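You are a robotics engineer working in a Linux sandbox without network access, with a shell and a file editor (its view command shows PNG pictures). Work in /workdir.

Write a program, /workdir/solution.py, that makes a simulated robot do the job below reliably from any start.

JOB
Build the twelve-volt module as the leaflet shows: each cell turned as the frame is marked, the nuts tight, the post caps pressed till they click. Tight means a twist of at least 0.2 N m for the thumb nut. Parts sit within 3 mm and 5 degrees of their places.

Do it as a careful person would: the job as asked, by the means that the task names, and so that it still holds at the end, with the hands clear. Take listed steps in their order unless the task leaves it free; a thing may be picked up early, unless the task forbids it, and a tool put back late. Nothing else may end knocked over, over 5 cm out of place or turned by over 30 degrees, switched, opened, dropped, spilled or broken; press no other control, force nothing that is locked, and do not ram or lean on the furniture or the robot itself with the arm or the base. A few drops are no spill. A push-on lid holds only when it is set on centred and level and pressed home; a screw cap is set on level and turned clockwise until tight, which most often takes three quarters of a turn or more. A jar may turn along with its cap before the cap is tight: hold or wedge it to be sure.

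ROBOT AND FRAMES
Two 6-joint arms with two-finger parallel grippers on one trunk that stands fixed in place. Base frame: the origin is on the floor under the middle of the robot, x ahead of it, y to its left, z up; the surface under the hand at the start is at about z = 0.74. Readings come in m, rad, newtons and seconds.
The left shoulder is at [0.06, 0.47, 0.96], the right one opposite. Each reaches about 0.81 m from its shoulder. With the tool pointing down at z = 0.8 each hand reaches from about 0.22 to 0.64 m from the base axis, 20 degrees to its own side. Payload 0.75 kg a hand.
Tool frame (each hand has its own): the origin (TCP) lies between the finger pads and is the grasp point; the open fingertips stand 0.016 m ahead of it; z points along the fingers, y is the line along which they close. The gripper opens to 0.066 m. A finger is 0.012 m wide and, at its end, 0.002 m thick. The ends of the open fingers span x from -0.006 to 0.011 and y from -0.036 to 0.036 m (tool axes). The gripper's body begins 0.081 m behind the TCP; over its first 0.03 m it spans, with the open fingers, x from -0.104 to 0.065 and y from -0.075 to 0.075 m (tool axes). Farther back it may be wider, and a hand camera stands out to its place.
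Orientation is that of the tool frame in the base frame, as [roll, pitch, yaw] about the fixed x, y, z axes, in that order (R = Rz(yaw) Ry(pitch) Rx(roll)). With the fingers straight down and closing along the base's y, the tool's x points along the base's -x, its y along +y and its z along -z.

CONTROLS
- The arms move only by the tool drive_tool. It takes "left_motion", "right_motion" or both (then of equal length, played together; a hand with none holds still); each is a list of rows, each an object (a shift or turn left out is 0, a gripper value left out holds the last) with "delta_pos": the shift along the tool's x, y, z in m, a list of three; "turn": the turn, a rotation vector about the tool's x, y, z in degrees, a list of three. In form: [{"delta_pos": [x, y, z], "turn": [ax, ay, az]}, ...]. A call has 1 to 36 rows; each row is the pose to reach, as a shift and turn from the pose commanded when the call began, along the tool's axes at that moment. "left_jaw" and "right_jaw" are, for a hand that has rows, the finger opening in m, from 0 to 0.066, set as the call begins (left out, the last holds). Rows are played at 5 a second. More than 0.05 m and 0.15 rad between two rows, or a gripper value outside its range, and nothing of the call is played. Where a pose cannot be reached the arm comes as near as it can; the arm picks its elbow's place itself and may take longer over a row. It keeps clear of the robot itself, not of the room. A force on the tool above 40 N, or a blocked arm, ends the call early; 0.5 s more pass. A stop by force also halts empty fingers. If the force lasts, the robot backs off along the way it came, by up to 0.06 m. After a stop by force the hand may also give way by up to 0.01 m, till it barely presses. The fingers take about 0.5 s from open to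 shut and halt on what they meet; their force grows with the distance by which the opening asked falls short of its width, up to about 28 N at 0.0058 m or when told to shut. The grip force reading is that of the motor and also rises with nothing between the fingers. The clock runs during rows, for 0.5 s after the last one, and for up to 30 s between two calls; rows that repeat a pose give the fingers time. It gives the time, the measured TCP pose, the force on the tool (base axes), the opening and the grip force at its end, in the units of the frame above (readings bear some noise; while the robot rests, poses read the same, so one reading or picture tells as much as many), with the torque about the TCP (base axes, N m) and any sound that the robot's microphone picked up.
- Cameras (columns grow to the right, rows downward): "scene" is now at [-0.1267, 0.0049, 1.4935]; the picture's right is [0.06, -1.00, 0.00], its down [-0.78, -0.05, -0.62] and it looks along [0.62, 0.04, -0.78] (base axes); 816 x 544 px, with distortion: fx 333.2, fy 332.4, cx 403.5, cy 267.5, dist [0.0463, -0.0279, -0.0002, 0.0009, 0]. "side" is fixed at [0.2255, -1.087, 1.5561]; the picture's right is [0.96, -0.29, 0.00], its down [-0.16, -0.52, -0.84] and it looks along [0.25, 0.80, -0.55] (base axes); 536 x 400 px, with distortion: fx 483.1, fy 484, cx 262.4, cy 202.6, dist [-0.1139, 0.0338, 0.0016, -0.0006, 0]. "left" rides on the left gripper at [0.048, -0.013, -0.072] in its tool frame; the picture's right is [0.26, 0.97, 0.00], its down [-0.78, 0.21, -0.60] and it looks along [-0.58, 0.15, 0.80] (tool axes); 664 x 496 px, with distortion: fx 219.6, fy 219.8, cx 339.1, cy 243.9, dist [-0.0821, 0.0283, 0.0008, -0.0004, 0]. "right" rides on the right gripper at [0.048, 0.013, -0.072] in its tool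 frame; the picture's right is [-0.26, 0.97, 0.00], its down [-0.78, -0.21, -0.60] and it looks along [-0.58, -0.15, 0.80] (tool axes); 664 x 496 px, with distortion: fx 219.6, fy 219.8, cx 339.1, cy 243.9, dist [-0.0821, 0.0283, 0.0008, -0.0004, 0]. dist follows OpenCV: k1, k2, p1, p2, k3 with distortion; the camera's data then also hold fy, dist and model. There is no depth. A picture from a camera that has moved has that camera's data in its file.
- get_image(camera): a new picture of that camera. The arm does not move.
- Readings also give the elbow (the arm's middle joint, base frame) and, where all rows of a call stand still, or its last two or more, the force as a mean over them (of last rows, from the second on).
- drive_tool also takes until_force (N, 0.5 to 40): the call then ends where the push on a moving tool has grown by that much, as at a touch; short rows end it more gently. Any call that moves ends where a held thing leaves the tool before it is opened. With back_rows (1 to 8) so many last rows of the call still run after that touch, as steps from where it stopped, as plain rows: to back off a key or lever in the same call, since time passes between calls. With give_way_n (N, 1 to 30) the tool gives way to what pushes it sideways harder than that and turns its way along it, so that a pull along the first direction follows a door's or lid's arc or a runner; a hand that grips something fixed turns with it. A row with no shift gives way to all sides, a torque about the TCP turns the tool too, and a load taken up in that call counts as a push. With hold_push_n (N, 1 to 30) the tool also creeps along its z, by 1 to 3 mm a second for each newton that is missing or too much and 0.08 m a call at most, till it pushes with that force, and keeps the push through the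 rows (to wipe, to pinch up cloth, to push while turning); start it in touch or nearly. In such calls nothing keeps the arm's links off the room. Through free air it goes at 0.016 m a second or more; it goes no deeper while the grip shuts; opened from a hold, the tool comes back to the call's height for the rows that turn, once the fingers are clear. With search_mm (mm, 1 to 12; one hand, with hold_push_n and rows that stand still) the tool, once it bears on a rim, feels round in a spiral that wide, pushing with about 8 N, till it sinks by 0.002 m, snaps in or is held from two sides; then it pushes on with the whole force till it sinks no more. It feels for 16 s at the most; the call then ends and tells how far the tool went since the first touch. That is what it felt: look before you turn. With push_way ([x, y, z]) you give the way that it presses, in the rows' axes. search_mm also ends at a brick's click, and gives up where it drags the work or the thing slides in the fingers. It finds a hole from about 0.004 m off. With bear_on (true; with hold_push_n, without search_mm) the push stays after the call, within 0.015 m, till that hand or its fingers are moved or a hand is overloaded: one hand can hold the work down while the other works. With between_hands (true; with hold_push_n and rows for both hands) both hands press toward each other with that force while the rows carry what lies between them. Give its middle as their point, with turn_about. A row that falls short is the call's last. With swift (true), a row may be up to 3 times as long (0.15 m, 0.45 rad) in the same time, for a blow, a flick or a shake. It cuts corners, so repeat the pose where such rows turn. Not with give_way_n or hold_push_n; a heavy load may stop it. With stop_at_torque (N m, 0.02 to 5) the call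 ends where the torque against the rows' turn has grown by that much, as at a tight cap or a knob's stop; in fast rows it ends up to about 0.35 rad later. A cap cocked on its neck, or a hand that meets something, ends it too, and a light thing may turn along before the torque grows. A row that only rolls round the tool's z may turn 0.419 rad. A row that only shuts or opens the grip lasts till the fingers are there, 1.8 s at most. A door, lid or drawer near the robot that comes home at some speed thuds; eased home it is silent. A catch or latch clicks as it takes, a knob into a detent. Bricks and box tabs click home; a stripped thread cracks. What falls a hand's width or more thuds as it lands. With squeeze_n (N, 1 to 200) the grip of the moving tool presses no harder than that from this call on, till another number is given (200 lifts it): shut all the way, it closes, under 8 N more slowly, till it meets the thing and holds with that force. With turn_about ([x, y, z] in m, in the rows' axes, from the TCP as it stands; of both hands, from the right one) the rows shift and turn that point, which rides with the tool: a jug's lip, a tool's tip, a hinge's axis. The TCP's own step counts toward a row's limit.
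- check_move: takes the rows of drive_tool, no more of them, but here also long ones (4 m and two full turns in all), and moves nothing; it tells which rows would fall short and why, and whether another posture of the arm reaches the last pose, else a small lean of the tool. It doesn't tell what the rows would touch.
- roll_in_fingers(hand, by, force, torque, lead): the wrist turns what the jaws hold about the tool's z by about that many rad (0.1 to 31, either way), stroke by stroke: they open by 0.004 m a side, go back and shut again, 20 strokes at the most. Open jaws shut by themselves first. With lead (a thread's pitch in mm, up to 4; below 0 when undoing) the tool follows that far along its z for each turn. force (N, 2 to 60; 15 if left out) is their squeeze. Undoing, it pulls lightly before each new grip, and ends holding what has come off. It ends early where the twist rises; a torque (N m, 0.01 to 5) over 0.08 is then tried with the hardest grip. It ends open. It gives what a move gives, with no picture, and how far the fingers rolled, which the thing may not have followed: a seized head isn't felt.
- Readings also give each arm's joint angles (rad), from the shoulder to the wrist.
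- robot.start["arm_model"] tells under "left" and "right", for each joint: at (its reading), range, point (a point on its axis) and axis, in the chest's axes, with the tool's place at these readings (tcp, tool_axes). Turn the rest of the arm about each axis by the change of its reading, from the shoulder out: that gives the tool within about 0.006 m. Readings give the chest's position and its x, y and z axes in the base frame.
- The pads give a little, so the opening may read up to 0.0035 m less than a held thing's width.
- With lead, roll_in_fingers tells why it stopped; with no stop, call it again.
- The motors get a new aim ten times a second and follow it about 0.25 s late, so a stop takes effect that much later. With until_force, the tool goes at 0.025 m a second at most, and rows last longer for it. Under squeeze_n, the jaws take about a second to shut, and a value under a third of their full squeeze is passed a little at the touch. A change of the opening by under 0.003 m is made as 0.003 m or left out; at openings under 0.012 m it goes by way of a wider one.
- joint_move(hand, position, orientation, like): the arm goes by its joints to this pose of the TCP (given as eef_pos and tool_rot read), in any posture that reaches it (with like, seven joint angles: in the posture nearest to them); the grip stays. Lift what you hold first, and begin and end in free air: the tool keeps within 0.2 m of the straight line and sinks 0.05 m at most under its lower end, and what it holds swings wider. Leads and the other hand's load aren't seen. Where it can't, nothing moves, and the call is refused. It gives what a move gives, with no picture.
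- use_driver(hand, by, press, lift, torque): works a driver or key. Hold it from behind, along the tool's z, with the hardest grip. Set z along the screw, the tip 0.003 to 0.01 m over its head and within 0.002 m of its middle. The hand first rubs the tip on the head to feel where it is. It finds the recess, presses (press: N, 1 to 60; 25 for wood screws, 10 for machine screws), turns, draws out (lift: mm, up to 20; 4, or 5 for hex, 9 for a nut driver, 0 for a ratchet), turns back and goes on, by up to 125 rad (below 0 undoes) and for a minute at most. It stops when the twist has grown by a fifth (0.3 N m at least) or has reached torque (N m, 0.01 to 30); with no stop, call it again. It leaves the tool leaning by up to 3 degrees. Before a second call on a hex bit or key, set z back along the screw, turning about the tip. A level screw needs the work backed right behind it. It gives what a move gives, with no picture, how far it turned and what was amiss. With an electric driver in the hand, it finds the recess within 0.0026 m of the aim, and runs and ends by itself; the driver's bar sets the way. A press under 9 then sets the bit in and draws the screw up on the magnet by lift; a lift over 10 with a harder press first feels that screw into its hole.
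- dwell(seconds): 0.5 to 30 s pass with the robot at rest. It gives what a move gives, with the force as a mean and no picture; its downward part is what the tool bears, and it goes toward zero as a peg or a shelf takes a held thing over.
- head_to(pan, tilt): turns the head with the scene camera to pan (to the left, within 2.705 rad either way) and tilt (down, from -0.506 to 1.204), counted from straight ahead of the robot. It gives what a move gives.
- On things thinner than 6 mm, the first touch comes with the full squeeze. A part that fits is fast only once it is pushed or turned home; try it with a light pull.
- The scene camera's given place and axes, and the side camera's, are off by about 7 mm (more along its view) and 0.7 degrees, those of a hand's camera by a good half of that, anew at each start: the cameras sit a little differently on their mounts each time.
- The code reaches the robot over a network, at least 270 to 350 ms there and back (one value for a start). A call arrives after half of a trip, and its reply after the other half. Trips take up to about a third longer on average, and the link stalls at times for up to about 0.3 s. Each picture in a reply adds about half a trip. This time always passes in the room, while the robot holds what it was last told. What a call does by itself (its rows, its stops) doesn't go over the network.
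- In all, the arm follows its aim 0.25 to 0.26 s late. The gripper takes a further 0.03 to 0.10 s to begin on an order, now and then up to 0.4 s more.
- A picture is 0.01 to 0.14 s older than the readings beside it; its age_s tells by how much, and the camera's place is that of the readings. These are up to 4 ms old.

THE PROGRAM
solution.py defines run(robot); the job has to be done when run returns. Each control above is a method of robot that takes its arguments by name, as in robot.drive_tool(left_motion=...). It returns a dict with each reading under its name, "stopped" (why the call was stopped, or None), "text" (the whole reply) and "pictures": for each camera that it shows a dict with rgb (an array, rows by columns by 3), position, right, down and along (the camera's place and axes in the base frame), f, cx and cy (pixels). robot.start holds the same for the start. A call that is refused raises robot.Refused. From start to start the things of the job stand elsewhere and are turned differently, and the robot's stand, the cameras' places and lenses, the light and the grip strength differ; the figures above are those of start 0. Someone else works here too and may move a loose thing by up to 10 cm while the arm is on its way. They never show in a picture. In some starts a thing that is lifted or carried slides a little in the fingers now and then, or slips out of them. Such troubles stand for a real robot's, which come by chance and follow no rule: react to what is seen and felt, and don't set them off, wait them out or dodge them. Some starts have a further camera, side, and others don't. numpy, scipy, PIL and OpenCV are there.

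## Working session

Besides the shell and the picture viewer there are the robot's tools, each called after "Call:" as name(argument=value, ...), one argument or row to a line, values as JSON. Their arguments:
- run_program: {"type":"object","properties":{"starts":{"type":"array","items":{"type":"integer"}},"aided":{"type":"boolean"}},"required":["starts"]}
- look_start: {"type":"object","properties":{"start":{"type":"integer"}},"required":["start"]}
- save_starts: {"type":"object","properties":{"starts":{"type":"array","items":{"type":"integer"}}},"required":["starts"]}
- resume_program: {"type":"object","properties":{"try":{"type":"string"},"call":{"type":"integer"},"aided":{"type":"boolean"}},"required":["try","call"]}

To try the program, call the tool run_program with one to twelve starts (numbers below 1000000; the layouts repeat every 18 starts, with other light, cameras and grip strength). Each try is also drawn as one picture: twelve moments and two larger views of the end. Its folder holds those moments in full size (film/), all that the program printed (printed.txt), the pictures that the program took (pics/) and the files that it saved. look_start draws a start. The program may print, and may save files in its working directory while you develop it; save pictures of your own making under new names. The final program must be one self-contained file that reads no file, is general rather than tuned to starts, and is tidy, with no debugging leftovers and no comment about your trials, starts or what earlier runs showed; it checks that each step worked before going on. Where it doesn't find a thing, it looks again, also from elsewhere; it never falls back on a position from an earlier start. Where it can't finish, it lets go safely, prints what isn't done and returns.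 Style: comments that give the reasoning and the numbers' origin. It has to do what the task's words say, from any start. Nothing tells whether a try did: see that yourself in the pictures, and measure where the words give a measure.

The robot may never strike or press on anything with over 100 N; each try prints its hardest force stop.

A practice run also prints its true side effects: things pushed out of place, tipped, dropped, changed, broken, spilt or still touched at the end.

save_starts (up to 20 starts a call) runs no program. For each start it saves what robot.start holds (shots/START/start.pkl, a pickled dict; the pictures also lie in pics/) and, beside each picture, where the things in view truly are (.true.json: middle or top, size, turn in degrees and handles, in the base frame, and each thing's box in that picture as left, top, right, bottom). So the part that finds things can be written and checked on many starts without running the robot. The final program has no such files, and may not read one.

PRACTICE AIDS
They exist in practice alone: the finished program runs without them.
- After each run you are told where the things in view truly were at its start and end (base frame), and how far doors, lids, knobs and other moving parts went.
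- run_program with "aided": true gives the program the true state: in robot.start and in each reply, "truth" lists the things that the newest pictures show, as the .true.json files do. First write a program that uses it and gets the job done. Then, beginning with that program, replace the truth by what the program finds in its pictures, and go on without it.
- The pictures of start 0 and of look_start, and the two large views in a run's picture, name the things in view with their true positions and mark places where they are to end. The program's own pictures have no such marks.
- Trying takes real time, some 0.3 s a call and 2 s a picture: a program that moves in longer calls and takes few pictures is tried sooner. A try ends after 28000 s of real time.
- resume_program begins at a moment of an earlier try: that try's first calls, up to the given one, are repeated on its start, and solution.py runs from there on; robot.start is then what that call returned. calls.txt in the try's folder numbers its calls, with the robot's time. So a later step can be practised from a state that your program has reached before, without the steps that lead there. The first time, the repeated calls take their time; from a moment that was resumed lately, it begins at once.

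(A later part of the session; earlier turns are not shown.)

```bash
cd /workdir; cat src/g_handling.py
```

```text
# ------------------------------------------------------------------ taking and carrying

# Points on the hand, for keeping it clear of things. The body's box is the task's; the camera
# is taken as a cube of 24 mm round its place on either hand, and the wrist as 90 mm thick.
FINGER_POINTS = np.concatenate([edge_points(corners, spacing * MM) for corners, spacing in zip(FINGER, (5, 12, 12))])
FINGER_POINTS = FINGER_POINTS[np.unique(np.round(FINGER_POINTS / (2 * MM)), axis=0, return_index=True)[1]]
BODY_POINTS = MM * np.concatenate([
    edge_points(np.array(list(itertools.product((-104, 65), (-75, 75), (-81, -150))), float), 15),
    edge_points(np.array(list(itertools.product((-45, 45), (-45, 45), (-170, -245))), float), 30),
    list(itertools.product(np.linspace(-104, 65, 10), np.linspace(-75, 75, 9), [-81])),
    list(itertools.product((36, 48, 60), (-25, -8, 8, 25), (-60, -72)))])
PAD = np.array([1.0, 0, 12]) * MM       # where the pads bear: the fingers toe in, so near the tips
WIDE = 0.066
LIFTING_REACH = 0.545       # from the shoulder; its motor stalls under a cell at about 0.6 m
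NOTHING = np.zeros((0, 3))
HANDOVER = np.array([0.33, -0.02, TABLE])   # both hands reach this from above
STORE = np.array([0.26, 0.55, TABLE])       # the near left corner: things are packed from there


def hand_points(width):
    finger = FINGER_POINTS + [0, width / 2, 0]
    return np.concatenate([finger, finger * [1, -1, 1], BODY_POINTS])


# Where the pads may bear on a thing (mm), the tool's yaws there, the width (mm) and a cost. For
# fallen things also: by how much the hand pitches before it sets the thing down again, and by
# how much it is spun round the thing's z. Angles are in degrees.
Grip = collections.namedtuple('Grip', 'point yaws width cost turn spin', defaults=(0, 0, 0))
ROUND, ALONG_X, ALONG_Y = range(0, 360, 15), (90, -90), (0, 180)
UNTURNED = 250              # the cost of carrying a fallen thing as it lies, to be turned later


def round_grips(kind, height, width):
    point = (0, 0, height)
    return {(kind, UPRIGHT): [Grip(point, ROUND, width)],
            (kind, SIDE): [Grip(point, [0], width, 0, 90), Grip(point, [180], width, 0, -90),
                           Grip(point, ALONG_Y, width, UNTURNED)],
            (kind, BACK): [Grip(point, ROUND, width, 0, 90), Grip(point, ROUND, width, UNTURNED)]}


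GRIPS = {
    # By its middle divider, or else by its front wall.
    ('frame', UPRIGHT): [Grip((7.45, 0, 30), [0], 11.4)]
    + [Grip((-45.5, y, 36), ALONG_X, 4, 60 + abs(y)) for y in (-64, -18, 18, 64)],
    # Far out the hand cannot always pitch along a link or across it; it may then come askew.
    ('link', UPRIGHT): [Grip((0, 0, height), yaws, width + 2 * bool(spin), cost + 5 * abs(spin), 0, spin)
                        for height, yaws, width, cost in ((7, ALONG_X, 19, 0), (8, ALONG_Y, 16, 15)) for spin in (0, 15, -15)],
    ('link', SIDE): [Grip((0, 0, 8), [0], 16, 0, 90), Grip((0, 0, 8), [180], 16, 0, -90),
                     Grip((0, 0, 8), ALONG_Y, 16, UNTURNED), Grip((0, 0, 6.6), ALONG_X, 13.2, UNTURNED)],
    # End over end, until it leans so far past the vertical that it drops the right way up.
    ('link', BACK): [Grip((0, 23, 0.75), [90], 18, 0, 110), Grip((0, -23, 0.75), [-90], 18, 0, 110),
                     Grip((0, 0, 6), ALONG_X, 19, UNTURNED)],
    **round_grips('nut', 13, 24), **round_grips('red cap', 15, 22), **round_grips('black cap', 15, 22),
    # 15 mm deep at most, as the finger has to fit the 12 mm gap to its neighbour in the frame.
    **{(kind, UPRIGHT): [Grip((x, 0, 71), ALONG_Y, 34, 2 * abs(x)) for x in (0, -12, 12, -24, 24)] for kind in CELLS},
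    # Toppled, it is too wide for the jaws but for its terminals. A 5.5 mm stud turns between
    # the pads more easily than a 14 mm post.
    **{(kind, tilt): [Grip((x, 0, 94), ALONG_X, 10, abs(spin) + 80 * kind.startswith(colour), 0, spin)
                      for colour, x in (('red', 32), ('black', -32)) for spin in (0, 20, -20, 40, -40)]
       for kind in CELLS for tilt in TOPPLED},
}


class Grasp:
    """The tool's pose on a thing, the thing's width there, and the opening to come in with."""

    def __init__(self, local, width, cost, tilt, then):
        """tilt: the one in which the thing is taken; then: the one in which it is set down."""
        self.local, self.width, self.cost, self.tilt, self.then = local, width, cost, tilt, then
        self.opening = width + 16 * MM

    def sweep(self, tilt):
        """Points, on the thing's axes, that the open hand passes on its way in or out."""
        rest, points = pose(tipped(tilt)), hand_points(self.opening)
        return np.concatenate([apply(inv(rest) @ backed(rest @ self.local, d), points) for d in (0, 0.02, 0.04, 0.06)])

    def approach(self):
        return self.sweep(self.tilt)


@functools.lru_cache(maxsize=None)
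def grasps_of(kind, tilt):
    """All ways to take this kind of thing: from above, or pitched about the closing line."""
    shape, grasps = SHAPES[kind], []
    for point, yaws, width, cost, turn, spin in GRIPS[kind, tilt]:
        for yaw, pitch in itertools.product(yaws, [0] + list(range(-60, 0, 10)) + list(range(10, 66, 5))):
            R = rot_z(spin * DEG) @ tipped(tilt).T @ rot_z(yaw * DEG) @ rot_y(-pitch * DEG) @ DOWN
            T = pose(R, np.array(point) * MM - R @ PAD)
            then = tuple(rotvec(tipped(tilt) @ rot(-turn * DEG * R[:, 1])) / DEG) if turn else tilt
            rests = [shape.laid(tilt), shape.laid(then)]
            for rest in rests:
                # The tips stay 3 mm over the mat, or over a link's tabs.
                tabs = kind == 'link' and abs(R[1, 1]) > 0.9 and rest[2, 2] > 0.9
                lowest = apply(rest @ T, FINGER[0])[:, 2].min() - 1.6 * MM * tabs
                T = shifted(T, rest[2, :3] * max(0, 3 * MM - lowest))
            # Pitched backwards, the body's long side hangs low and the camera sees little.
            grasp = Grasp(T, width * MM, cost + abs(pitch) + 40 * (pitch < 0), tilt, then)
            if (all(apply(rest @ T, BODY_POINTS)[:, 2].min() > 0.012 for rest in rests)
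                    and shape.gap(grasp.approach, 3 * MM) == 3 * MM):
                grasps.append(grasp)
    return grasps


def from_above(grasp):
    """Whether a grasp is the plain upright one, with which a part can be fitted."""
    return grasp.cost == 0 and grasp.tilt == UPRIGHT


def turning(grasp):
    return grasp.then != grasp.tilt


def lifts(arm, kind, place, spare=0.0):
    """Whether the arm can lift this kind of thing there."""
    return kind not in CELLS or norm((place - arm.shoulder)[:2]) < LIFTING_REACH - spare


def bother(things):
    """The cost of clearing these things away, counted as millimetres of way."""
    return sum(300 if thing.kind in CELLS else 150 for thing in things)


def backed(T, distance):
    """T drawn back half along the fingers and half upwards."""
    way = [0, 0, 1] - T[:3, 2]
    return shifted(T, distance * way / norm(way))


def raised(T, height):
    return shifted(T, [0, 0, height])


class Handling(Bench):
    """Moves that keep clear of what is known to stand on the bench."""

    def in_way(self, points, margin, *but):
        """The things that come nearer than margin to these points."""
        low, high = points.min(0) - margin, points.max(0) + margin
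        return [thing for thing in self.things(*but)
                if norm(thing.place - np.clip(thing.place, low, high)) < thing.shape.radius
                and thing.gap(points, margin) < margin]

    def travel(self, arm, goal, **options):
        """Up, across and down, at the least height at which hand and load pass over everything."""
        if arm.adrift:
            arm.move(raised(arm.tool, 0.04), pace=0.02)
            arm.regain_track()
        start, points = arm.tool, hand_points(max(arm.width, options.get('jaw', 0)))
        if arm.held:
            points = np.r_[points, apply(arm.held.local, arm.held.shape.cage)]
        for height in np.arange(min(start[2, 3], goal[2, 3]), 1.1, 0.015):
            ends = [raised(T, max(0, height - T[2, 3])) for T in (start, goal)]
            way = (apply(T, points) for T in ends[:1] + arm.line(*ends, 0.015))
            if all(p[:, 2].min() > TABLE + 0.02 and not self.in_way(p, 0.02) for p in way):
                break
        corners = [end for end, T in zip(ends, (start, goal)) if end[2, 3] > T[2, 3] + 2 * MM]
        arm.move(*corners, goal, **options)

    def stand_aside(self, arm):
        """Out of the other arm's way."""
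        side = np.sign(arm.shoulder[1])
        if side * arm.tool[1, 3] < 0.3:
            self.travel(arm, hand_pose((0.32, 0.34 * side, 0.94), -0.4 * side))

    def park(self):
        """Both arms out of the head's view of the bench."""
        for arm in self.arms:
            goal = hand_pose((0.25, 0.55 * np.sign(arm.shoulder[1]), 1.05))
            if norm(goal[:3, 3] - arm.tool[:3, 3]) > 0.03:
                if arm.tool[2, 3] < 0.98:
                    arm.move(raised(arm.tool, 1.0 - arm.tool[2, 3]))
                arm.jump(goal)

    def look_for(self, kind):
        """Looks over the bench with the hands' cameras, unless a loose thing of this kind is known."""
        for x, y in itertools.product((0.33, 0.48), (0.15, -0.15, 0.42, -0.42)):
            if self.stock(kind):
                return
            arm = self.right if y < 0 else self.left
            self.stand_aside(arm.partner)
            self.travel(arm, arm.leant_into_reach(hand_pose((x, y, 0.96))), jaw=WIDE)
            # Farther from the middle of its view, the leaflet's drawings pass for parts.
            view, middle, radius = arm.look(), np.array([x + 0.08, y, TABLE]), 0.2
            # From the head, one kind of cell may have been taken for another.
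            for cell in [thing for thing in self.loose if thing.kind in CELLS and norm(thing.place - middle) < radius]:
                score, seen = rate(view, 'cell', cell.level, 'mat')
                if score > 0.4:
                    cell.T, cell.kind = seen.T, kind_of_cell(view, seen.T)
            self.take_stock(view, kind, middle, radius)
            say('NOTE looked for', kind, {kind: len(self.stock(kind)) for kind in KIT if self.stock(kind)})  # DEV
        if not self.stock(kind):
            self.ghosts = []
            raise Setback(f'no {kind} is to be seen')

    def grasp_options(self, arm, kind, T, spare=6 * MM):
        """(cost, grasp) for all grasps that the arm reaches on a thing at T, the best first."""
        rated = []
        for grasp in grasps_of(kind, Thing(kind, T).tilt):
            tool = T @ grasp.local
            if arm.reaches(tool, spare):
                q = arm.readings_for(tool)
                rated.append((grasp.cost + 3 * abs(q[5]) + 5 * abs(q[3])
                              + 1e3 * max(0, norm(arm.wrist(tool)) - 0.58), grasp))
        return sorted(rated, key=lambda pair: pair[0])

    def plan_grasp(self, arm, thing, usable=lambda grasp: True, spare=6 * MM, T=None):
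        """The best grasp with room for the open hand (were the thing at T), or None."""
        T = thing.level if T is None else T
        for _, grasp in self.grasp_options(arm, thing.kind, T, spare):
            if usable(grasp) and not self.in_way(apply(T, grasp.approach), 5 * MM, thing, self.tray):
                return grasp
        return None

    def takeable(self, thing, T, spare=6 * MM):
        """The grasp with which the left hand could lift the thing upright at T, or None."""
        if lifts(self.left, thing.kind, T[:3, 3], spare):
            return self.plan_grasp(self.left, thing, from_above, spare, T)
        return None

    def grip(self, arm, thing, grasp, fine=False):
        """Looks, comes down on the thing and shuts the jaws on it."""
        find = self.find_frame if thing is self.frame else functools.partial(self.find, thing=thing)
        self.stand_aside(arm.partner)
        self.travel(arm, backed(thing.T @ grasp.local, 0.07), jaw=grasp.opening)
        for back, tolerance in ((0.035, 0.03), (0, 6 * MM)):
            change = find(arm, arm.look())
            if change > tolerance or not arm.reaches(thing.T @ grasp.local):
                raise Moved(f'the {thing.kind} stands elsewhere')
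            arm.move(backed(thing.T @ grasp.local, back), pace=0.02,
                     within=None if back else (1.2 if fine else 2.5) * MM)
        say('   at grasp', thing.kind, difference(arm.tool, thing.T @ grasp.local) * [1e3, 1e3, 1e3, 57, 57, 57])  # DEV
        arm.jaws(0)
        say('   shut', arm.width)  # DEV
        # The pads give, so the opening reads about 1 mm short.
        if abs(arm.width - grasp.width + MM) > (6.8 if grasp.tilt in TOPPLED else 3.5) * MM:
            self.let_go(arm, grasp.opening)
            raise Setback(f'the jaws missed the {thing.kind}')

    def take(self, arm, thing, grasp, fine=False):
        self.grip(arm, thing, grasp, fine)
        # The jaws centre it and line it up; along the pads it sits where it stood.
        thing.local = inv(grasp.local)
        thing.local[[0, 2], 3] = apply(inv(arm.tool), thing.place)[[0, 2]]
        self.loose.remove(thing)
        arm.held, arm.grasp, arm.gripped = thing, grasp, thing.local

    def let_go(self, arm, opening, back=0.04):
        arm.held = None
        arm.jaws(opening)
        arm.move(backed(arm.tool, back), pace=0.02)
        arm.regain_track()

    def places_for(self, thing, wish, margin):
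        """Places on the mat where the left hand could lift the thing, the nearest to wish first."""
        places = np.array(list(itertools.product(np.arange(0.28, 0.6, 0.02), np.arange(-0.1, 0.72, 0.02), [TABLE])))
        half = (thing.shape.high - thing.shape.low)[:2].min() / 2
        places = places[(norm(places - self.left.shoulder) < 0.62) & (depth_in(self.area, places) > half + margin)]
        return [place for place in places[np.argsort(norm(places - wish))]
                if lifts(self.left, thing.kind, place, 0.018)]

    def handy(self, arm, thing, T):
        """Whether the left hand could go on with the thing if this arm left it at T."""
        if Thing(thing.kind, T).tilt == UPRIGHT:
            return self.takeable(thing, T, 0.018)
        return self.plan_grasp(self.left, thing, lambda grasp: turning(grasp) or arm is self.right, 0.018, T)

    def free_spot(self, arm, thing, grasp, keep_clear):
        """A handy pose on the mat in which the arm can set the thing down, or None."""
        wish = HANDOVER if arm is self.right else STORE
        departure, lifted = grasp.sweep(grasp.then), raised(thing.T @ grasp.local, 0.06)
        for place in self.places_for(thing, wish, 0.018):
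            # The left hand keeps the spot free where the right one hands things over.
            if (arm is self.left and norm(place - HANDOVER) < 0.14) or self.in_way(place[None], 0.04, thing):
                continue
            # Cells pack closest when they stand square.
            poses = [thing.shape.laid(grasp.then, place, yaw * DEG) for yaw in range(0, 360, 90 if thing.kind in CELLS else 15)]
            poses = [T for T in poses if arm.reaches(T @ grasp.local, 0.012) and lifts(arm, thing.kind, place)]
            for T in sorted(poses, key=lambda T: np.abs(arm.readings_for(T @ grasp.local)[[3, 5]]).sum()):
                cage = apply(T, thing.shape.cage)
                if (depth_in(self.area, cage).min() < 0.018 or self.in_way(cage, 0.03, thing)
                        or arm is self.left and Thing(thing.kind, T).gap(keep_clear, 0.03) < 0.03
                        or self.in_way(apply(T, departure), 0.012, thing)):
                    continue
                # So great a turn may lead through the wrist's dead point or over a joint's stop.
                if (all(map(arm.reaches, arm.line(lifted, raised(T @ grasp.local, 0.06), 0.05))) if turning(grasp)
                        else self.handy(arm, thing, T)):
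                    return T
        return None

    def set_down(self, arm, spot):
        self.travel(arm, raised(spot @ inv(arm.held.local), 0.022))
        self.find_held(arm, arm.look())
        # 2 mm beyond the mat, which the soft joints turn into a newton or so.
        arm.follow([raised(spot @ inv(arm.held.local), -2 * MM)], pace=0.012)
        say('   set down', arm.held.kind, difference(arm.tool @ arm.held.local, spot) * [1e3, 1e3, 1e3, 57, 57, 57])  # DEV
        self.leave(arm)

    def leave(self, arm):
        """Lets go of a thing that stands on the mat."""
        thing = arm.held
        thing.T, thing.floor = arm.tool @ thing.local, 'mat'
        thing.T = thing.flush
        self.loose.append(thing)
        arm.held = None
        if thing.kind in CELLS:
            # Without the cell's weight the same command would hold the hand a centimetre higher.
            arm.relax()
        self.let_go(arm, arm.grasp.opening)

    def carry(self, arm, thing, grasp, spot):
        say('carry', thing.kind, arm.name, grasp.cost, thing.place * 1e3, '->', spot[:3, 3] * 1e3)  # DEV
        self.take(arm, thing, grasp)
        self.set_down(arm, spot)
        if turning(grasp):
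            self.park()
            self.survey()

    def swing_up(self, arm, thing, grasp, way):
        """Stands a toppled cell up by a terminal, which turns between the pads."""
        say('swing', thing.kind, arm.name, grasp.cost, thing.place * 1e3, '->', way[-1][:3, 3] * 1e3)  # DEV
        self.grip(arm, thing, grasp)
        # The close look has placed it better than the plan had it.
        better = (thing.T @ grasp.local - way[0])[:3, 3]
        # Pressed down a little at the end, its foot comes flat against the pads' friction.
        arm.follow([shifted(T, better) for T in way[1:] + [raised(way[-1], -5 * MM)]], pace=0.012)
        say('   swung', arm.width, difference(arm.tool, shifted(way[-1], better)) * [1e3, 1e3, 1e3, 57, 57, 57])  # DEV
        arm.relax()
        self.let_go(arm, grasp.opening)
        self.park()
        self.survey()

    def draw(self, arm, thing, grasp, way):
        """Draws a cell along the mat, with about half of its weight on the hand."""
        say('draw', thing.kind, arm.name, grasp.cost, thing.place * 1e3, '->', way[-1][:3, 3] * 1e3)  # DEV
        self.take(arm, thing, grasp)
        sink = (way[0] @ grasp.local)[2, 3] - arm.tool[2, 3] + 5 * MM
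        arm.follow([raised(T @ grasp.local, -sink) for T in way[1:]])
        say('   drawn', difference(arm.tool @ thing.local, way[-1]) * [1e3, 1e3, 1e3, 57, 57, 57])  # DEV
        self.leave(arm)

    # A move is (cost, points that it sweeps, a function that plans the rest and returns the
    # action or None). Costs count like the grasps': degrees of pitch, and millimetres of way.

    def carrying_moves(self, thing, keep_clear):
        def plan(arm, grasp):
            spot = self.free_spot(arm, thing, grasp, keep_clear)
            return None if spot is None else functools.partial(self.carry, arm, thing, grasp, spot)

        options = [(cost + 100 * (arm is self.right), arm, grasp) for arm in self.arms
                   for cost, grasp in self.grasp_options(arm, thing.kind, thing.level)
                   if lifts(arm, thing.kind, thing.place, 6 * MM)]
        for cost, arm, grasp in sorted(options, key=lambda option: option[0]):
            yield cost, apply(thing.level, grasp.approach), functools.partial(plan, arm, grasp)

    def swinging_moves(self, thing, keep_clear):
        """The cell turns up about its lowest edge. While it is still low, it can be pulled along."""
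        start, side, shares = thing.level, np.sign(thing.T[2, 1]), np.linspace(0, 1, 10)
        edge, forward = np.array([0, -side * 16, 1]) * MM, np.cross(start[:3, 0], [0, 0, side])
        arc = [start @ pose(rot([-side * share * tilt_of(start), 0, 0]), edge) @ pose(p=-edge) for share in shares]
        options = [(cost + abs(pitch) + 1e3 * abs(pull), arm, grasp, pitch, pull) for arm in self.arms
                   for cost, grasp in self.grasp_options(arm, thing.kind, start)[:30]
                   for pitch in (0, 20, -20, 40, -40) for pull in (0, 0.03, 0.06, -0.04)]
        for cost, arm, grasp, pitch, pull in sorted(options, key=lambda option: option[0]):
            poses = [shifted(T, min(1, 3 * share) * pull * forward) for share, T in zip(shares, arc)]
            slip = pitch * DEG - lean_of(grasp.local) @ grasp.local[:3, 1]
            way = [T @ grasp.local @ pose(rot_y(share * slip), PAD) @ pose(p=-PAD) for share, T in zip(shares, poses)]
            if all(arm.reaches(T, 6 * MM) for T in way[::-1]):
                swept = [apply(start, grasp.approach)] + [apply(T, thing.shape.cage) for T in poses[3::2]]
                swept += [apply(T, hand_points(grasp.opening)) for T in way[1::2]]
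                yield cost, np.concatenate(swept), lambda plan=(arm, thing, grasp, way): functools.partial(self.swing_up, *plan)

    def drawing_ways(self, thing, keep_clear):
        """(cost, poses, swept points) of ways into lifting reach: straight, or sideways first."""
        # The cell's foot, widened by the 7 mm that it strays from the line.
        foot = thing.shape.cage[thing.shape.cage[:, 2] < MM]
        foot = foot + 7 * MM * np.sign(foot) * [1, 1, 0]
        for place, turn in itertools.product(self.places_for(thing, thing.place, 0.05)[:80],
                                             np.array([0, 20, -20, 40, -40]) * DEG):
            for via in ([], [(thing.place[0], place[1], TABLE)]):
                points = polyline([np.r_[thing.place[:2], TABLE]] + via + [place], 0.02)
                way = [upright(*p, yaw) for p, yaw in zip(points, yaw_of(thing.T) + np.linspace(0, turn, len(points)))]
                swept = np.concatenate([apply(T, foot) for T in way[1:]])
                blocking = self.in_way(swept, 5 * MM, thing)
                if all(other in self.loose for other in blocking):
                    cost = 1e3 * norm(np.diff(points, axis=0)).sum() + abs(turn) / DEG
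                    cost += 100 * (Thing(thing.kind, way[-1]).gap(keep_clear, 0.012) < 0.012)
                    yield cost + bother(blocking), cost, way, swept

    def drawing_moves(self, thing, keep_clear):
        arm = self.left
        options = [grasp for _, grasp in self.grasp_options(arm, thing.kind, thing.level)[:16]]
        for _, cost, way, swept in sorted(self.drawing_ways(thing, keep_clear), key=lambda found: found[0]):
            # At the end of the way the hand has to take it anew, from above.
            regrasps = [grasp for grasp in grasps_of(thing.kind, UPRIGHT) if from_above(grasp) and arm.reaches(way[-1] @ grasp.local, 0.018)]
            fitting = (grasp for grasp in options if all(arm.reaches(T @ grasp.local, 6 * MM) for T in way[::-2]))
            for grasp in itertools.islice(fitting, 3 if regrasps else 0):
                hand = [apply(T, grasp.approach) for T in (way[0], way[-1])] + [apply(way[-1], regrasps[0].approach)]
                hand += [apply(T @ grasp.local, hand_points(grasp.opening)) for T in way[1:-1]]
                yield (cost + grasp.cost, np.concatenate([swept] + hand),
                       lambda grasp=grasp, way=way: functools.partial(self.draw, arm, thing, grasp, way))

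    def next_move(self, thing, keep_clear=NOTHING, waiting=()):
        """The next action towards having the thing takeable and clear of these points, or None.

        If other loose things are in the way, it is a move of one of them.
        """
        heavy = not any(lifts(arm, thing.kind, thing.place, 6 * MM) for arm in self.arms)
        moves = self.swinging_moves if thing.tilt in TOPPLED else self.drawing_moves if heavy else self.carrying_moves
        rated = []
        for cost, swept, plan in moves(thing, keep_clear):
            blocking = self.in_way(swept, 5 * MM, thing, self.tray)
            if all(other in self.loose and other not in waiting for other in blocking):
                rated.append((cost + bother(blocking), swept, plan, blocking))
                # The moves come with the cheap ones first, so the later ones are seldom better.
                if sum(not move[3] for move in rated) == 12 or len(rated) == 100:
                    break
        tried = []
        for _, swept, plan, blocking in sorted(rated, key=lambda move: move[0]):
            if not blocking:
                action = plan()
            elif blocking[0] not in tried and len(waiting) < 3:
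                tried.append(blocking[0])
                action = self.next_move(blocking[0], np.r_[keep_clear, swept], waiting + (thing,))
            else:
                continue
            if action:
                return action
        return None

    def bring_near(self, things, keep_clear=NOTHING):
        """Makes a move with the first of these things that can be got at."""
        # The strip that both hands reach is so small that one other thing can fill it.
        crowding = [thing for thing in self.in_way(HANDOVER[None], 0.07, *things) if thing in self.loose]
        for thing in things + crowding:
            action = self.next_move(thing, keep_clear)
            if action:
                return action()
        raise Setback(f'neither hand gets at the {things[0].kind}')
```

```bash
cd /workdir; cat src/e_arm.py; head -40 src/a_geometry.py
```

```text
# ------------------------------------------------------------------ the arms

# Lengths and ranges are those of the robot's arm model, less a margin for the joints' play.
# The joints: waist, shoulder, elbow, forearm roll, wrist pitch, tool roll. A wrist pitch near
# zero is left out, since the two rolls line up there.
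SHOULDERS = {'left': (0.06, 0.47, 0.96), 'right': (0.06, -0.47, 0.96)}
UPPER_ARM, FOREARM, HAND = np.array([0.0595, 0, 0.3]), 0.3, 0.1998
LOWEST = np.array([-2.0, -1.2, 0.3, -2.0, 0.3, -2.95])
HIGHEST = np.array([2.0, 1.2, 2.7, 2.0, 2.12, 2.95])
REACH = 0.598               # from shoulder to wrist; 0.606 is the straight arm
FULL_SQUEEZE = 200          # the value of squeeze_n that lifts its limit
DECK = (0.215, 0.83)        # the front and top of the robot's own deck, with the room that it keeps
BODY_CORNERS = MM * np.array(list(itertools.product((-104, 65), (-75, 75), [-81])))
DOWN = np.diag([-1., 1, -1])


def hand_pose(p, yaw=0.0, lean=(0, 0, 0)):
    """Fingers down and closing along y, then turned by yaw, then leant by a rotation vector."""
    return pose(rot(lean) @ rot_z(yaw) @ DOWN, p)


def lean_of(T):
    axis = np.cross([0, 0, -1], T[:3, 2])
    return axis / np.sinc(np.arccos(np.clip(-T[2, 2], -1, 1)) / np.pi)


class Arm:
    """Kinematics and motion. Poses are true ones, as far as the joints' offsets are known."""

    def __init__(self, robot, name):
        self.robot, self.name, self.shoulder = robot, name, np.array(SHOULDERS[name])
        self.offsets = np.zeros(6)          # true joint angles less their readings
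        # What it holds, by which grasp, and how that sat in the hand when the jaws shut.
        self.held = self.grasp = self.gripped = self.partner = None
        self.clicked, self.squeeze = False, FULL_SQUEEZE
        self.note(robot.start)
        self.lose_track()
        self.told_mount = inv(self.tool) @ told_pose(robot.start['pictures'][name])
        self.mount = self.told_mount

    def chain(self, q):
        """The tool's pose, and a point on and the direction of each joint's axis."""
        upper = rot_z(q[0]) @ rot_y(q[1])
        fore = upper @ rot_y(q[2]) @ rot_z(q[3])
        R = fore @ rot_y(q[4]) @ rot_z(q[5])
        elbow = self.shoulder + upper @ UPPER_ARM
        wrist = elbow + FOREARM * fore[:, 2]
        return (pose(R, wrist + HAND * R[:, 2]),
                np.array([self.shoulder, self.shoulder, elbow, wrist, wrist, wrist]),
                np.array([[0, 0, 1], upper[:, 1], upper[:, 1], fore[:, 2], fore[:, 1], R[:, 2]]))

    def forward(self, q):
        return self.chain(q)[0]

    def wrist(self, T):
        return T[:3, 3] - HAND * T[:3, 2] - self.shoulder

    def inverse(self, T):
        """Joint angles for a pose, with the elbow up."""
        w, upper = self.wrist(T), norm(UPPER_ARM)
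        crank = np.arctan2(UPPER_ARM[0], UPPER_ARM[2])
        bend = np.arccos(np.clip((w @ w - upper ** 2 - FOREARM ** 2) / (2 * upper * FOREARM), -1, 1))
        waist = np.arctan2(w[1], w[0])
        shoulder = (np.arctan2(norm(w[:2]), w[2]) - crank
                    - np.arctan2(FOREARM * np.sin(bend), upper + FOREARM * np.cos(bend)))
        M = (rot_z(waist) @ rot_y(shoulder + bend + crank)).T @ T[:3, :3]
        return np.array([waist, shoulder, bend + crank, np.arctan2(M[1, 2], M[0, 2]),
                         np.arccos(np.clip(M[2, 2], -1, 1)), np.arctan2(M[2, 1], -M[2, 0])])

    def readings_for(self, T):
        q = self.inverse(T) - self.offsets
        return np.r_[q[:5], wrap(q[5])]

    def reaches(self, T, spare=0.0):
        x, _, z = apply(T, BODY_CORNERS).T
        # Below the deck's top, the hand also needs room to come in at a slant.
        if norm(self.wrist(T)) > REACH - spare or ((z < DECK[1]) & (x < DECK[0] + 0.45 * (DECK[1] - z))).any():
            return False
        q = self.readings_for(T)
        return ((q > LOWEST + spare) & (q < HIGHEST - spare)).all()

    def leant_into_reach(self, T):
        """T, leant about the TCP just enough to keep the wrist within its bend and its reach."""
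        while T[2, 2] > -0.99 and self.readings_for(T)[4] > HIGHEST[4]:
            T = nudged(T, np.r_[0, 0, 0, -0.03 * lean_of(T)])
        if norm(self.wrist(T)) <= REACH:
            return T
        out = T[:3, 3] - self.shoulder
        allowed = np.arccos(min(1, (out @ out + HAND ** 2 - REACH ** 2) / (2 * HAND * norm(out))))
        axis = np.cross(T[:3, 2], out)
        excess = np.arccos(T[:3, 2] @ out / norm(out)) - allowed
        return nudged(T, np.r_[0, 0, 0, axis / norm(axis) * excess])

    def sway(self, point):
        """How a pose at this point, riding on the tool, changes with each joint (6 x 6)."""
        _, points, axes = self.chain(self.angles + self.offsets)
        return np.c_[np.cross(axes, point - points), axes].T

    @property
    def tool(self):
        return self.forward(self.angles + self.offsets)

    @property
    def laden(self):
        """Only the cells weigh enough to matter."""
        return self.held is not None and 'cell' in self.held.kind

    @property
    def holding(self):
        """Whether the thing that it took is still between the fingers."""
        return self.held is not None and abs(self.width - self.grasp.width) < 6 * MM

    def load(self):
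        """What the hand holds, as a list of (shape, pose)."""
        return [(self.held.shape, self.tool @ self.held.local)] if self.held else []

    def note(self, reply):
        R = Rotation.from_euler('xyz', reply[self.name + '_tool_rot']).as_matrix()
        self.angles = self.inverse(pose(R, reply[self.name + '_eef_pos']))
        self.width, self.posture = reply[self.name + '_width'], reply[self.name + '_joint angles']
        self.clicked |= any(sound in str(reply.get('heard')) for sound in ('snap', 'click'))
        return reply

    def lose_track(self):
        """The robot has set the command itself: about where the hand is, less its sag."""
        self.aim, self.adrift = self.angles - 0.75 * self.play(self.angles).mean(0), True

    def regain_track(self):
        """In free air: makes the command known again, since all rows count from it."""
        if self.adrift:
            self.jump(self.forward(self.aim + self.offsets))

    def play(self, q):
        """Reading less command of each joint after it has risen (row 0) and fallen (row 1).

        Sag and friction grow with a joint's load: with the hand's lever on it, and with a cell's
        weight. The factors (mrad, and mrad per metre) are fitted to the joints' readings.
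        """
        T, points, _ = self.chain(q)
        out = np.array([np.cos(q[0]), np.sin(q[0]), 0])
        shoulder, elbow = (T[:3, 3] - HAND / 2 * T[:3, 2] - points[1:3]) @ out
        rising = [-2.4, (26 + 20 * self.laden) * shoulder - 8, (9 * self.laden - 7) * elbow, -2.6, -3.3, -3.2]
        falling = [2.4, (74 + 37 * self.laden) * shoulder + 8, (12 * self.laden + 51) * elbow, 2.6, 4.7, 3.2]
        return 1e-3 * np.array([rising, falling])

    def unwound_yaw(self, T):
        """The tool's yaw, counted so that a turn between two of them stays in the roll's range."""
        q = self.readings_for(T)
        return q[0] - q[5] + wrap(yaw_of(rot(-lean_of(T)) @ T[:3, :3] @ DOWN) - q[0] + q[5])

    def line(self, A, B, pace, ease=False):
        """Poses on the straight way from A to B, pace apart; with ease, closer at the end."""
        a, b = (np.r_[T[:3, 3], self.unwound_yaw(T), lean_of(T)] for T in (A, B))
        n = int(max(norm((b - a)[:3]) / pace, norm((b - a)[3:]) / 0.135)) + 1
        steps = np.arange(1., n + 1)
        if ease:
            steps = np.r_[steps[:-1], n - 0.25, n]
        return [self.leant_into_reach(hand_pose(c[:3], c[3], c[4:]))
                for c in a + np.outer(steps / n, b - a)]

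    def drive(self, aims, jaw=None, **options):
        """Commands these joint angles in turn, in as many rows and calls as the limits ask."""
        steps = [self.aim]
        for aim in aims:
            d = difference(self.forward(aim), self.forward(steps[-1]))
            # A nearly straight arm has to go slowly: its joints' drag would read as a force
            # along it, great enough to stop the call.
            stride = (min(aim[2], steps[-1][2]) - 0.2) * np.array([0.02, 0.04] if self.laden else [0.07, 0.07])
            n = int(max(norm(d[:3]) / 0.048, norm(d[3:]) / 0.147, *np.abs(aim - steps[-1])[1:3] / stride)) + 1
            steps += list(np.linspace(steps[-1], aim, n + 1)[1:])
        for first in range(1, len(steps), 36):
            reply = self.send(steps[first:first + 36], jaw, **options)
            if reply['stopped']:
                break
        return reply

    def send(self, aims, jaw=None, squeeze=FULL_SQUEEZE, **options):
        """One call, with a row for each of these sets of joint angles."""
        back = inv(self.forward(self.aim))
        rows = [{'delta_pos': M[:3, 3].round(7).tolist(), 'turn': (rotvec(M[:3, :3]) / DEG).round(5).tolist()}
                for M in (back @ self.forward(aim) for aim in aims)]
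        if jaw is not None:
            options[self.name + '_jaw'] = float(np.clip(jaw, 0, 0.066))
        if squeeze != self.squeeze:
            options['squeeze_n'] = squeeze
        reply = self.note(self.robot.drive_tool(**{self.name + '_motion': rows}, **options))
        self.aim, self.squeeze = aims[-1], squeeze
        if 'out of reach' in reply['text']:
            reply['stopped'] = reply['stopped'] or 'a row was out of reach'
        if reply['stopped'] or 'hold_push_n' in options:
            self.lose_track()
        if reply['stopped']:
            self.partner.note(reply)
            self.partner.lose_track()
        return reply

    def roll(self, angle, step=0.41, jaw=None, **options):
        """Turns the last joint alone to this angle, after two rows' time for the jaws."""
        angles = np.linspace(self.aim[5], angle, int(abs(angle - self.aim[5]) / step) + 2)
        angles = angles[1:] if jaw is None else np.r_[angles[0], angles]
        return self.send([np.r_[self.aim[:5], a] for a in angles], jaw, **options)

    def follow(self, goals, pace=0.04, **options):
        """Goes through the goals, with each joint's command ahead of it by its play."""
        aims, aim, anchor, way, start = [], self.aim, self.angles, np.zeros(6), self.tool
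        pace = min(pace, 0.02) if self.laden else pace
        for goal in goals:
            for k, T in enumerate(self.line(start, goal, pace, ease=goal is goals[-1])):
                q = self.readings_for(T)
                moved = np.abs(q - anchor) > 1e-3
                way = np.where(moved, np.sign(q - anchor), way)
                aim = np.where(way == 0, aim, q - np.where(way > 0, *self.play(q)))
                # Take up the slack first, or the joints would not set off together.
                slack = np.where(way == 0, aim, aim - (q - anchor))
                if k == 0 and np.abs(slack - (aims[-1] if aims else self.aim)).max() > 0.01:
                    aims.append(slack)
                aims.append(aim)
                anchor = np.where(moved, q, anchor)
            start = goal
        reply = self.drive(aims, **options)
        LOG.append(dict(what='follow', arm=self.name, q=self.angles, aim=self.aim, want=q, way=way, adrift=self.adrift, held=self.held and self.held.kind, call=CALLS[0]))  # DEV
        return reply

    def move(self, *goals, within=None, **options):
        """A free move, repeated while the TCP ends farther than within from the last goal.

        Each call ends about 0.7 mm off along each axis, at random.
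        """
        for _ in range(5):
            stopped = self.follow(goals, **options)['stopped']
            if stopped:
                raise Setback(f'the {self.name} arm stopped: {stopped}')
            miss = difference(self.leant_into_reach(goals[-1]), self.tool)
            if within is None or max(norm(miss[:3]), 0.06 * norm(miss[3:])) < within:
                return
            goals = goals[-1:]

    def jump(self, T):
        """A move by joints, in free air."""
        aim = self.readings_for(T)
        goal = self.forward(aim)
        self.note(self.robot.joint_move(
            hand=self.name, position=goal[:3, 3].tolist(), like=[float(a) for a in self.posture],
            orientation=Rotation.from_matrix(goal[:3, :3]).as_euler('xyz').tolist()))
        self.aim, self.adrift = aim, False

    def relax(self):
        """Commands the pose where the hand is, so that it no longer presses or pulls."""
        self.drive([self.angles - self.play(self.angles).mean(0)])

    def jaws(self, width, **options):
        return self.drive([self.aim] * 2, jaw=width, **options)

    def look(self):
        picture = self.robot.get_image(camera=self.name)['pictures'][self.name]
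        self.angles = self.inverse(told_pose(picture) @ inv(self.told_mount))
        view = View(picture, self.tool @ self.mount)
        view.hide_fingers(self.tool, self.width)
        LOG.append(dict(what='look', arm=self.name, camera=view.camera, tool=self.tool, width=self.width, q=self.angles, call=CALLS[0]))  # DEV
        return view

    def calibrate_camera(self):
        """Finds how the camera sits on the hand from the fingertips' edges at three openings."""
        # The task gives the camera's errors: some 4 mm and 0.4 degrees.
        fit = Fit(np.eye(4), np.diag(np.repeat([4 * MM, 0.4 * DEG], 3) ** 2))
        for width, spans in ((0.066, (24, 12, 5, 2)), (0.045, (5, 2)), (0.024, (5, 2))):
            if abs(self.width - width) > MM:
                self.jaws(width)
            view = self.look()
            view.camera, view.hidden[:] = self.told_mount, 0
            fingers = [(SHAPES['finger -'], upright(0, -self.width / 2, 0)),
                       (SHAPES['finger +'], upright(0, self.width / 2, 0))]
            fit = refine(view, fit.T, fingers, fit.covariance, spans=spans)
            say('fingers', self.name, fit.support, fit.T[:3, 3] / MM)  # DEV
            if fit.support < 0.5:
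                raise Setback('the fingertips do not show clearly')
        self.mount = inv(fit.T) @ self.told_mount


"""Builds the twelve-volt module: four cells, three links, six thumb nuts and two post caps.

Things are found by their colours and placed by fitting models of the parts to the edges in the
pictures: first from the head, then from the hand that is about to take them. The arms' readings
are off by millimetres and degrees, so each hand learns its own errors on the frame, and each
part is steered onto its seat by pictures that show both the part and the seat.

The left hand does all the fitting. The frame is slid into its reach first, and the right hand
passes on what lies on the right. Each step is checked by sight, the nuts also by their torque
and the caps by their click; a step that fails is tried again after a new look at everything.

Lengths are in metres and angles in radians, unless said otherwise.
"""
import collections
import copy
import functools
import itertools

import cv2
import numpy as np
from scipy import ndimage
from scipy.spatial import ConvexHull
from scipy.spatial.transform import Rotation

MM = 1e-3
DEG = np.pi / 180
TABLE = 0.74                # height of the bench, as the task gives it


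class Setback(Exception):
    """A step did not go as it should; the caller may look again and retry."""


class Moved(Setback):
    """A thing was seen, but not where the plan had it."""


# ------------------------------------------------------------------ poses (4 x 4 matrices)

def pose(R=np.eye(3), p=(0, 0, 0)):
```

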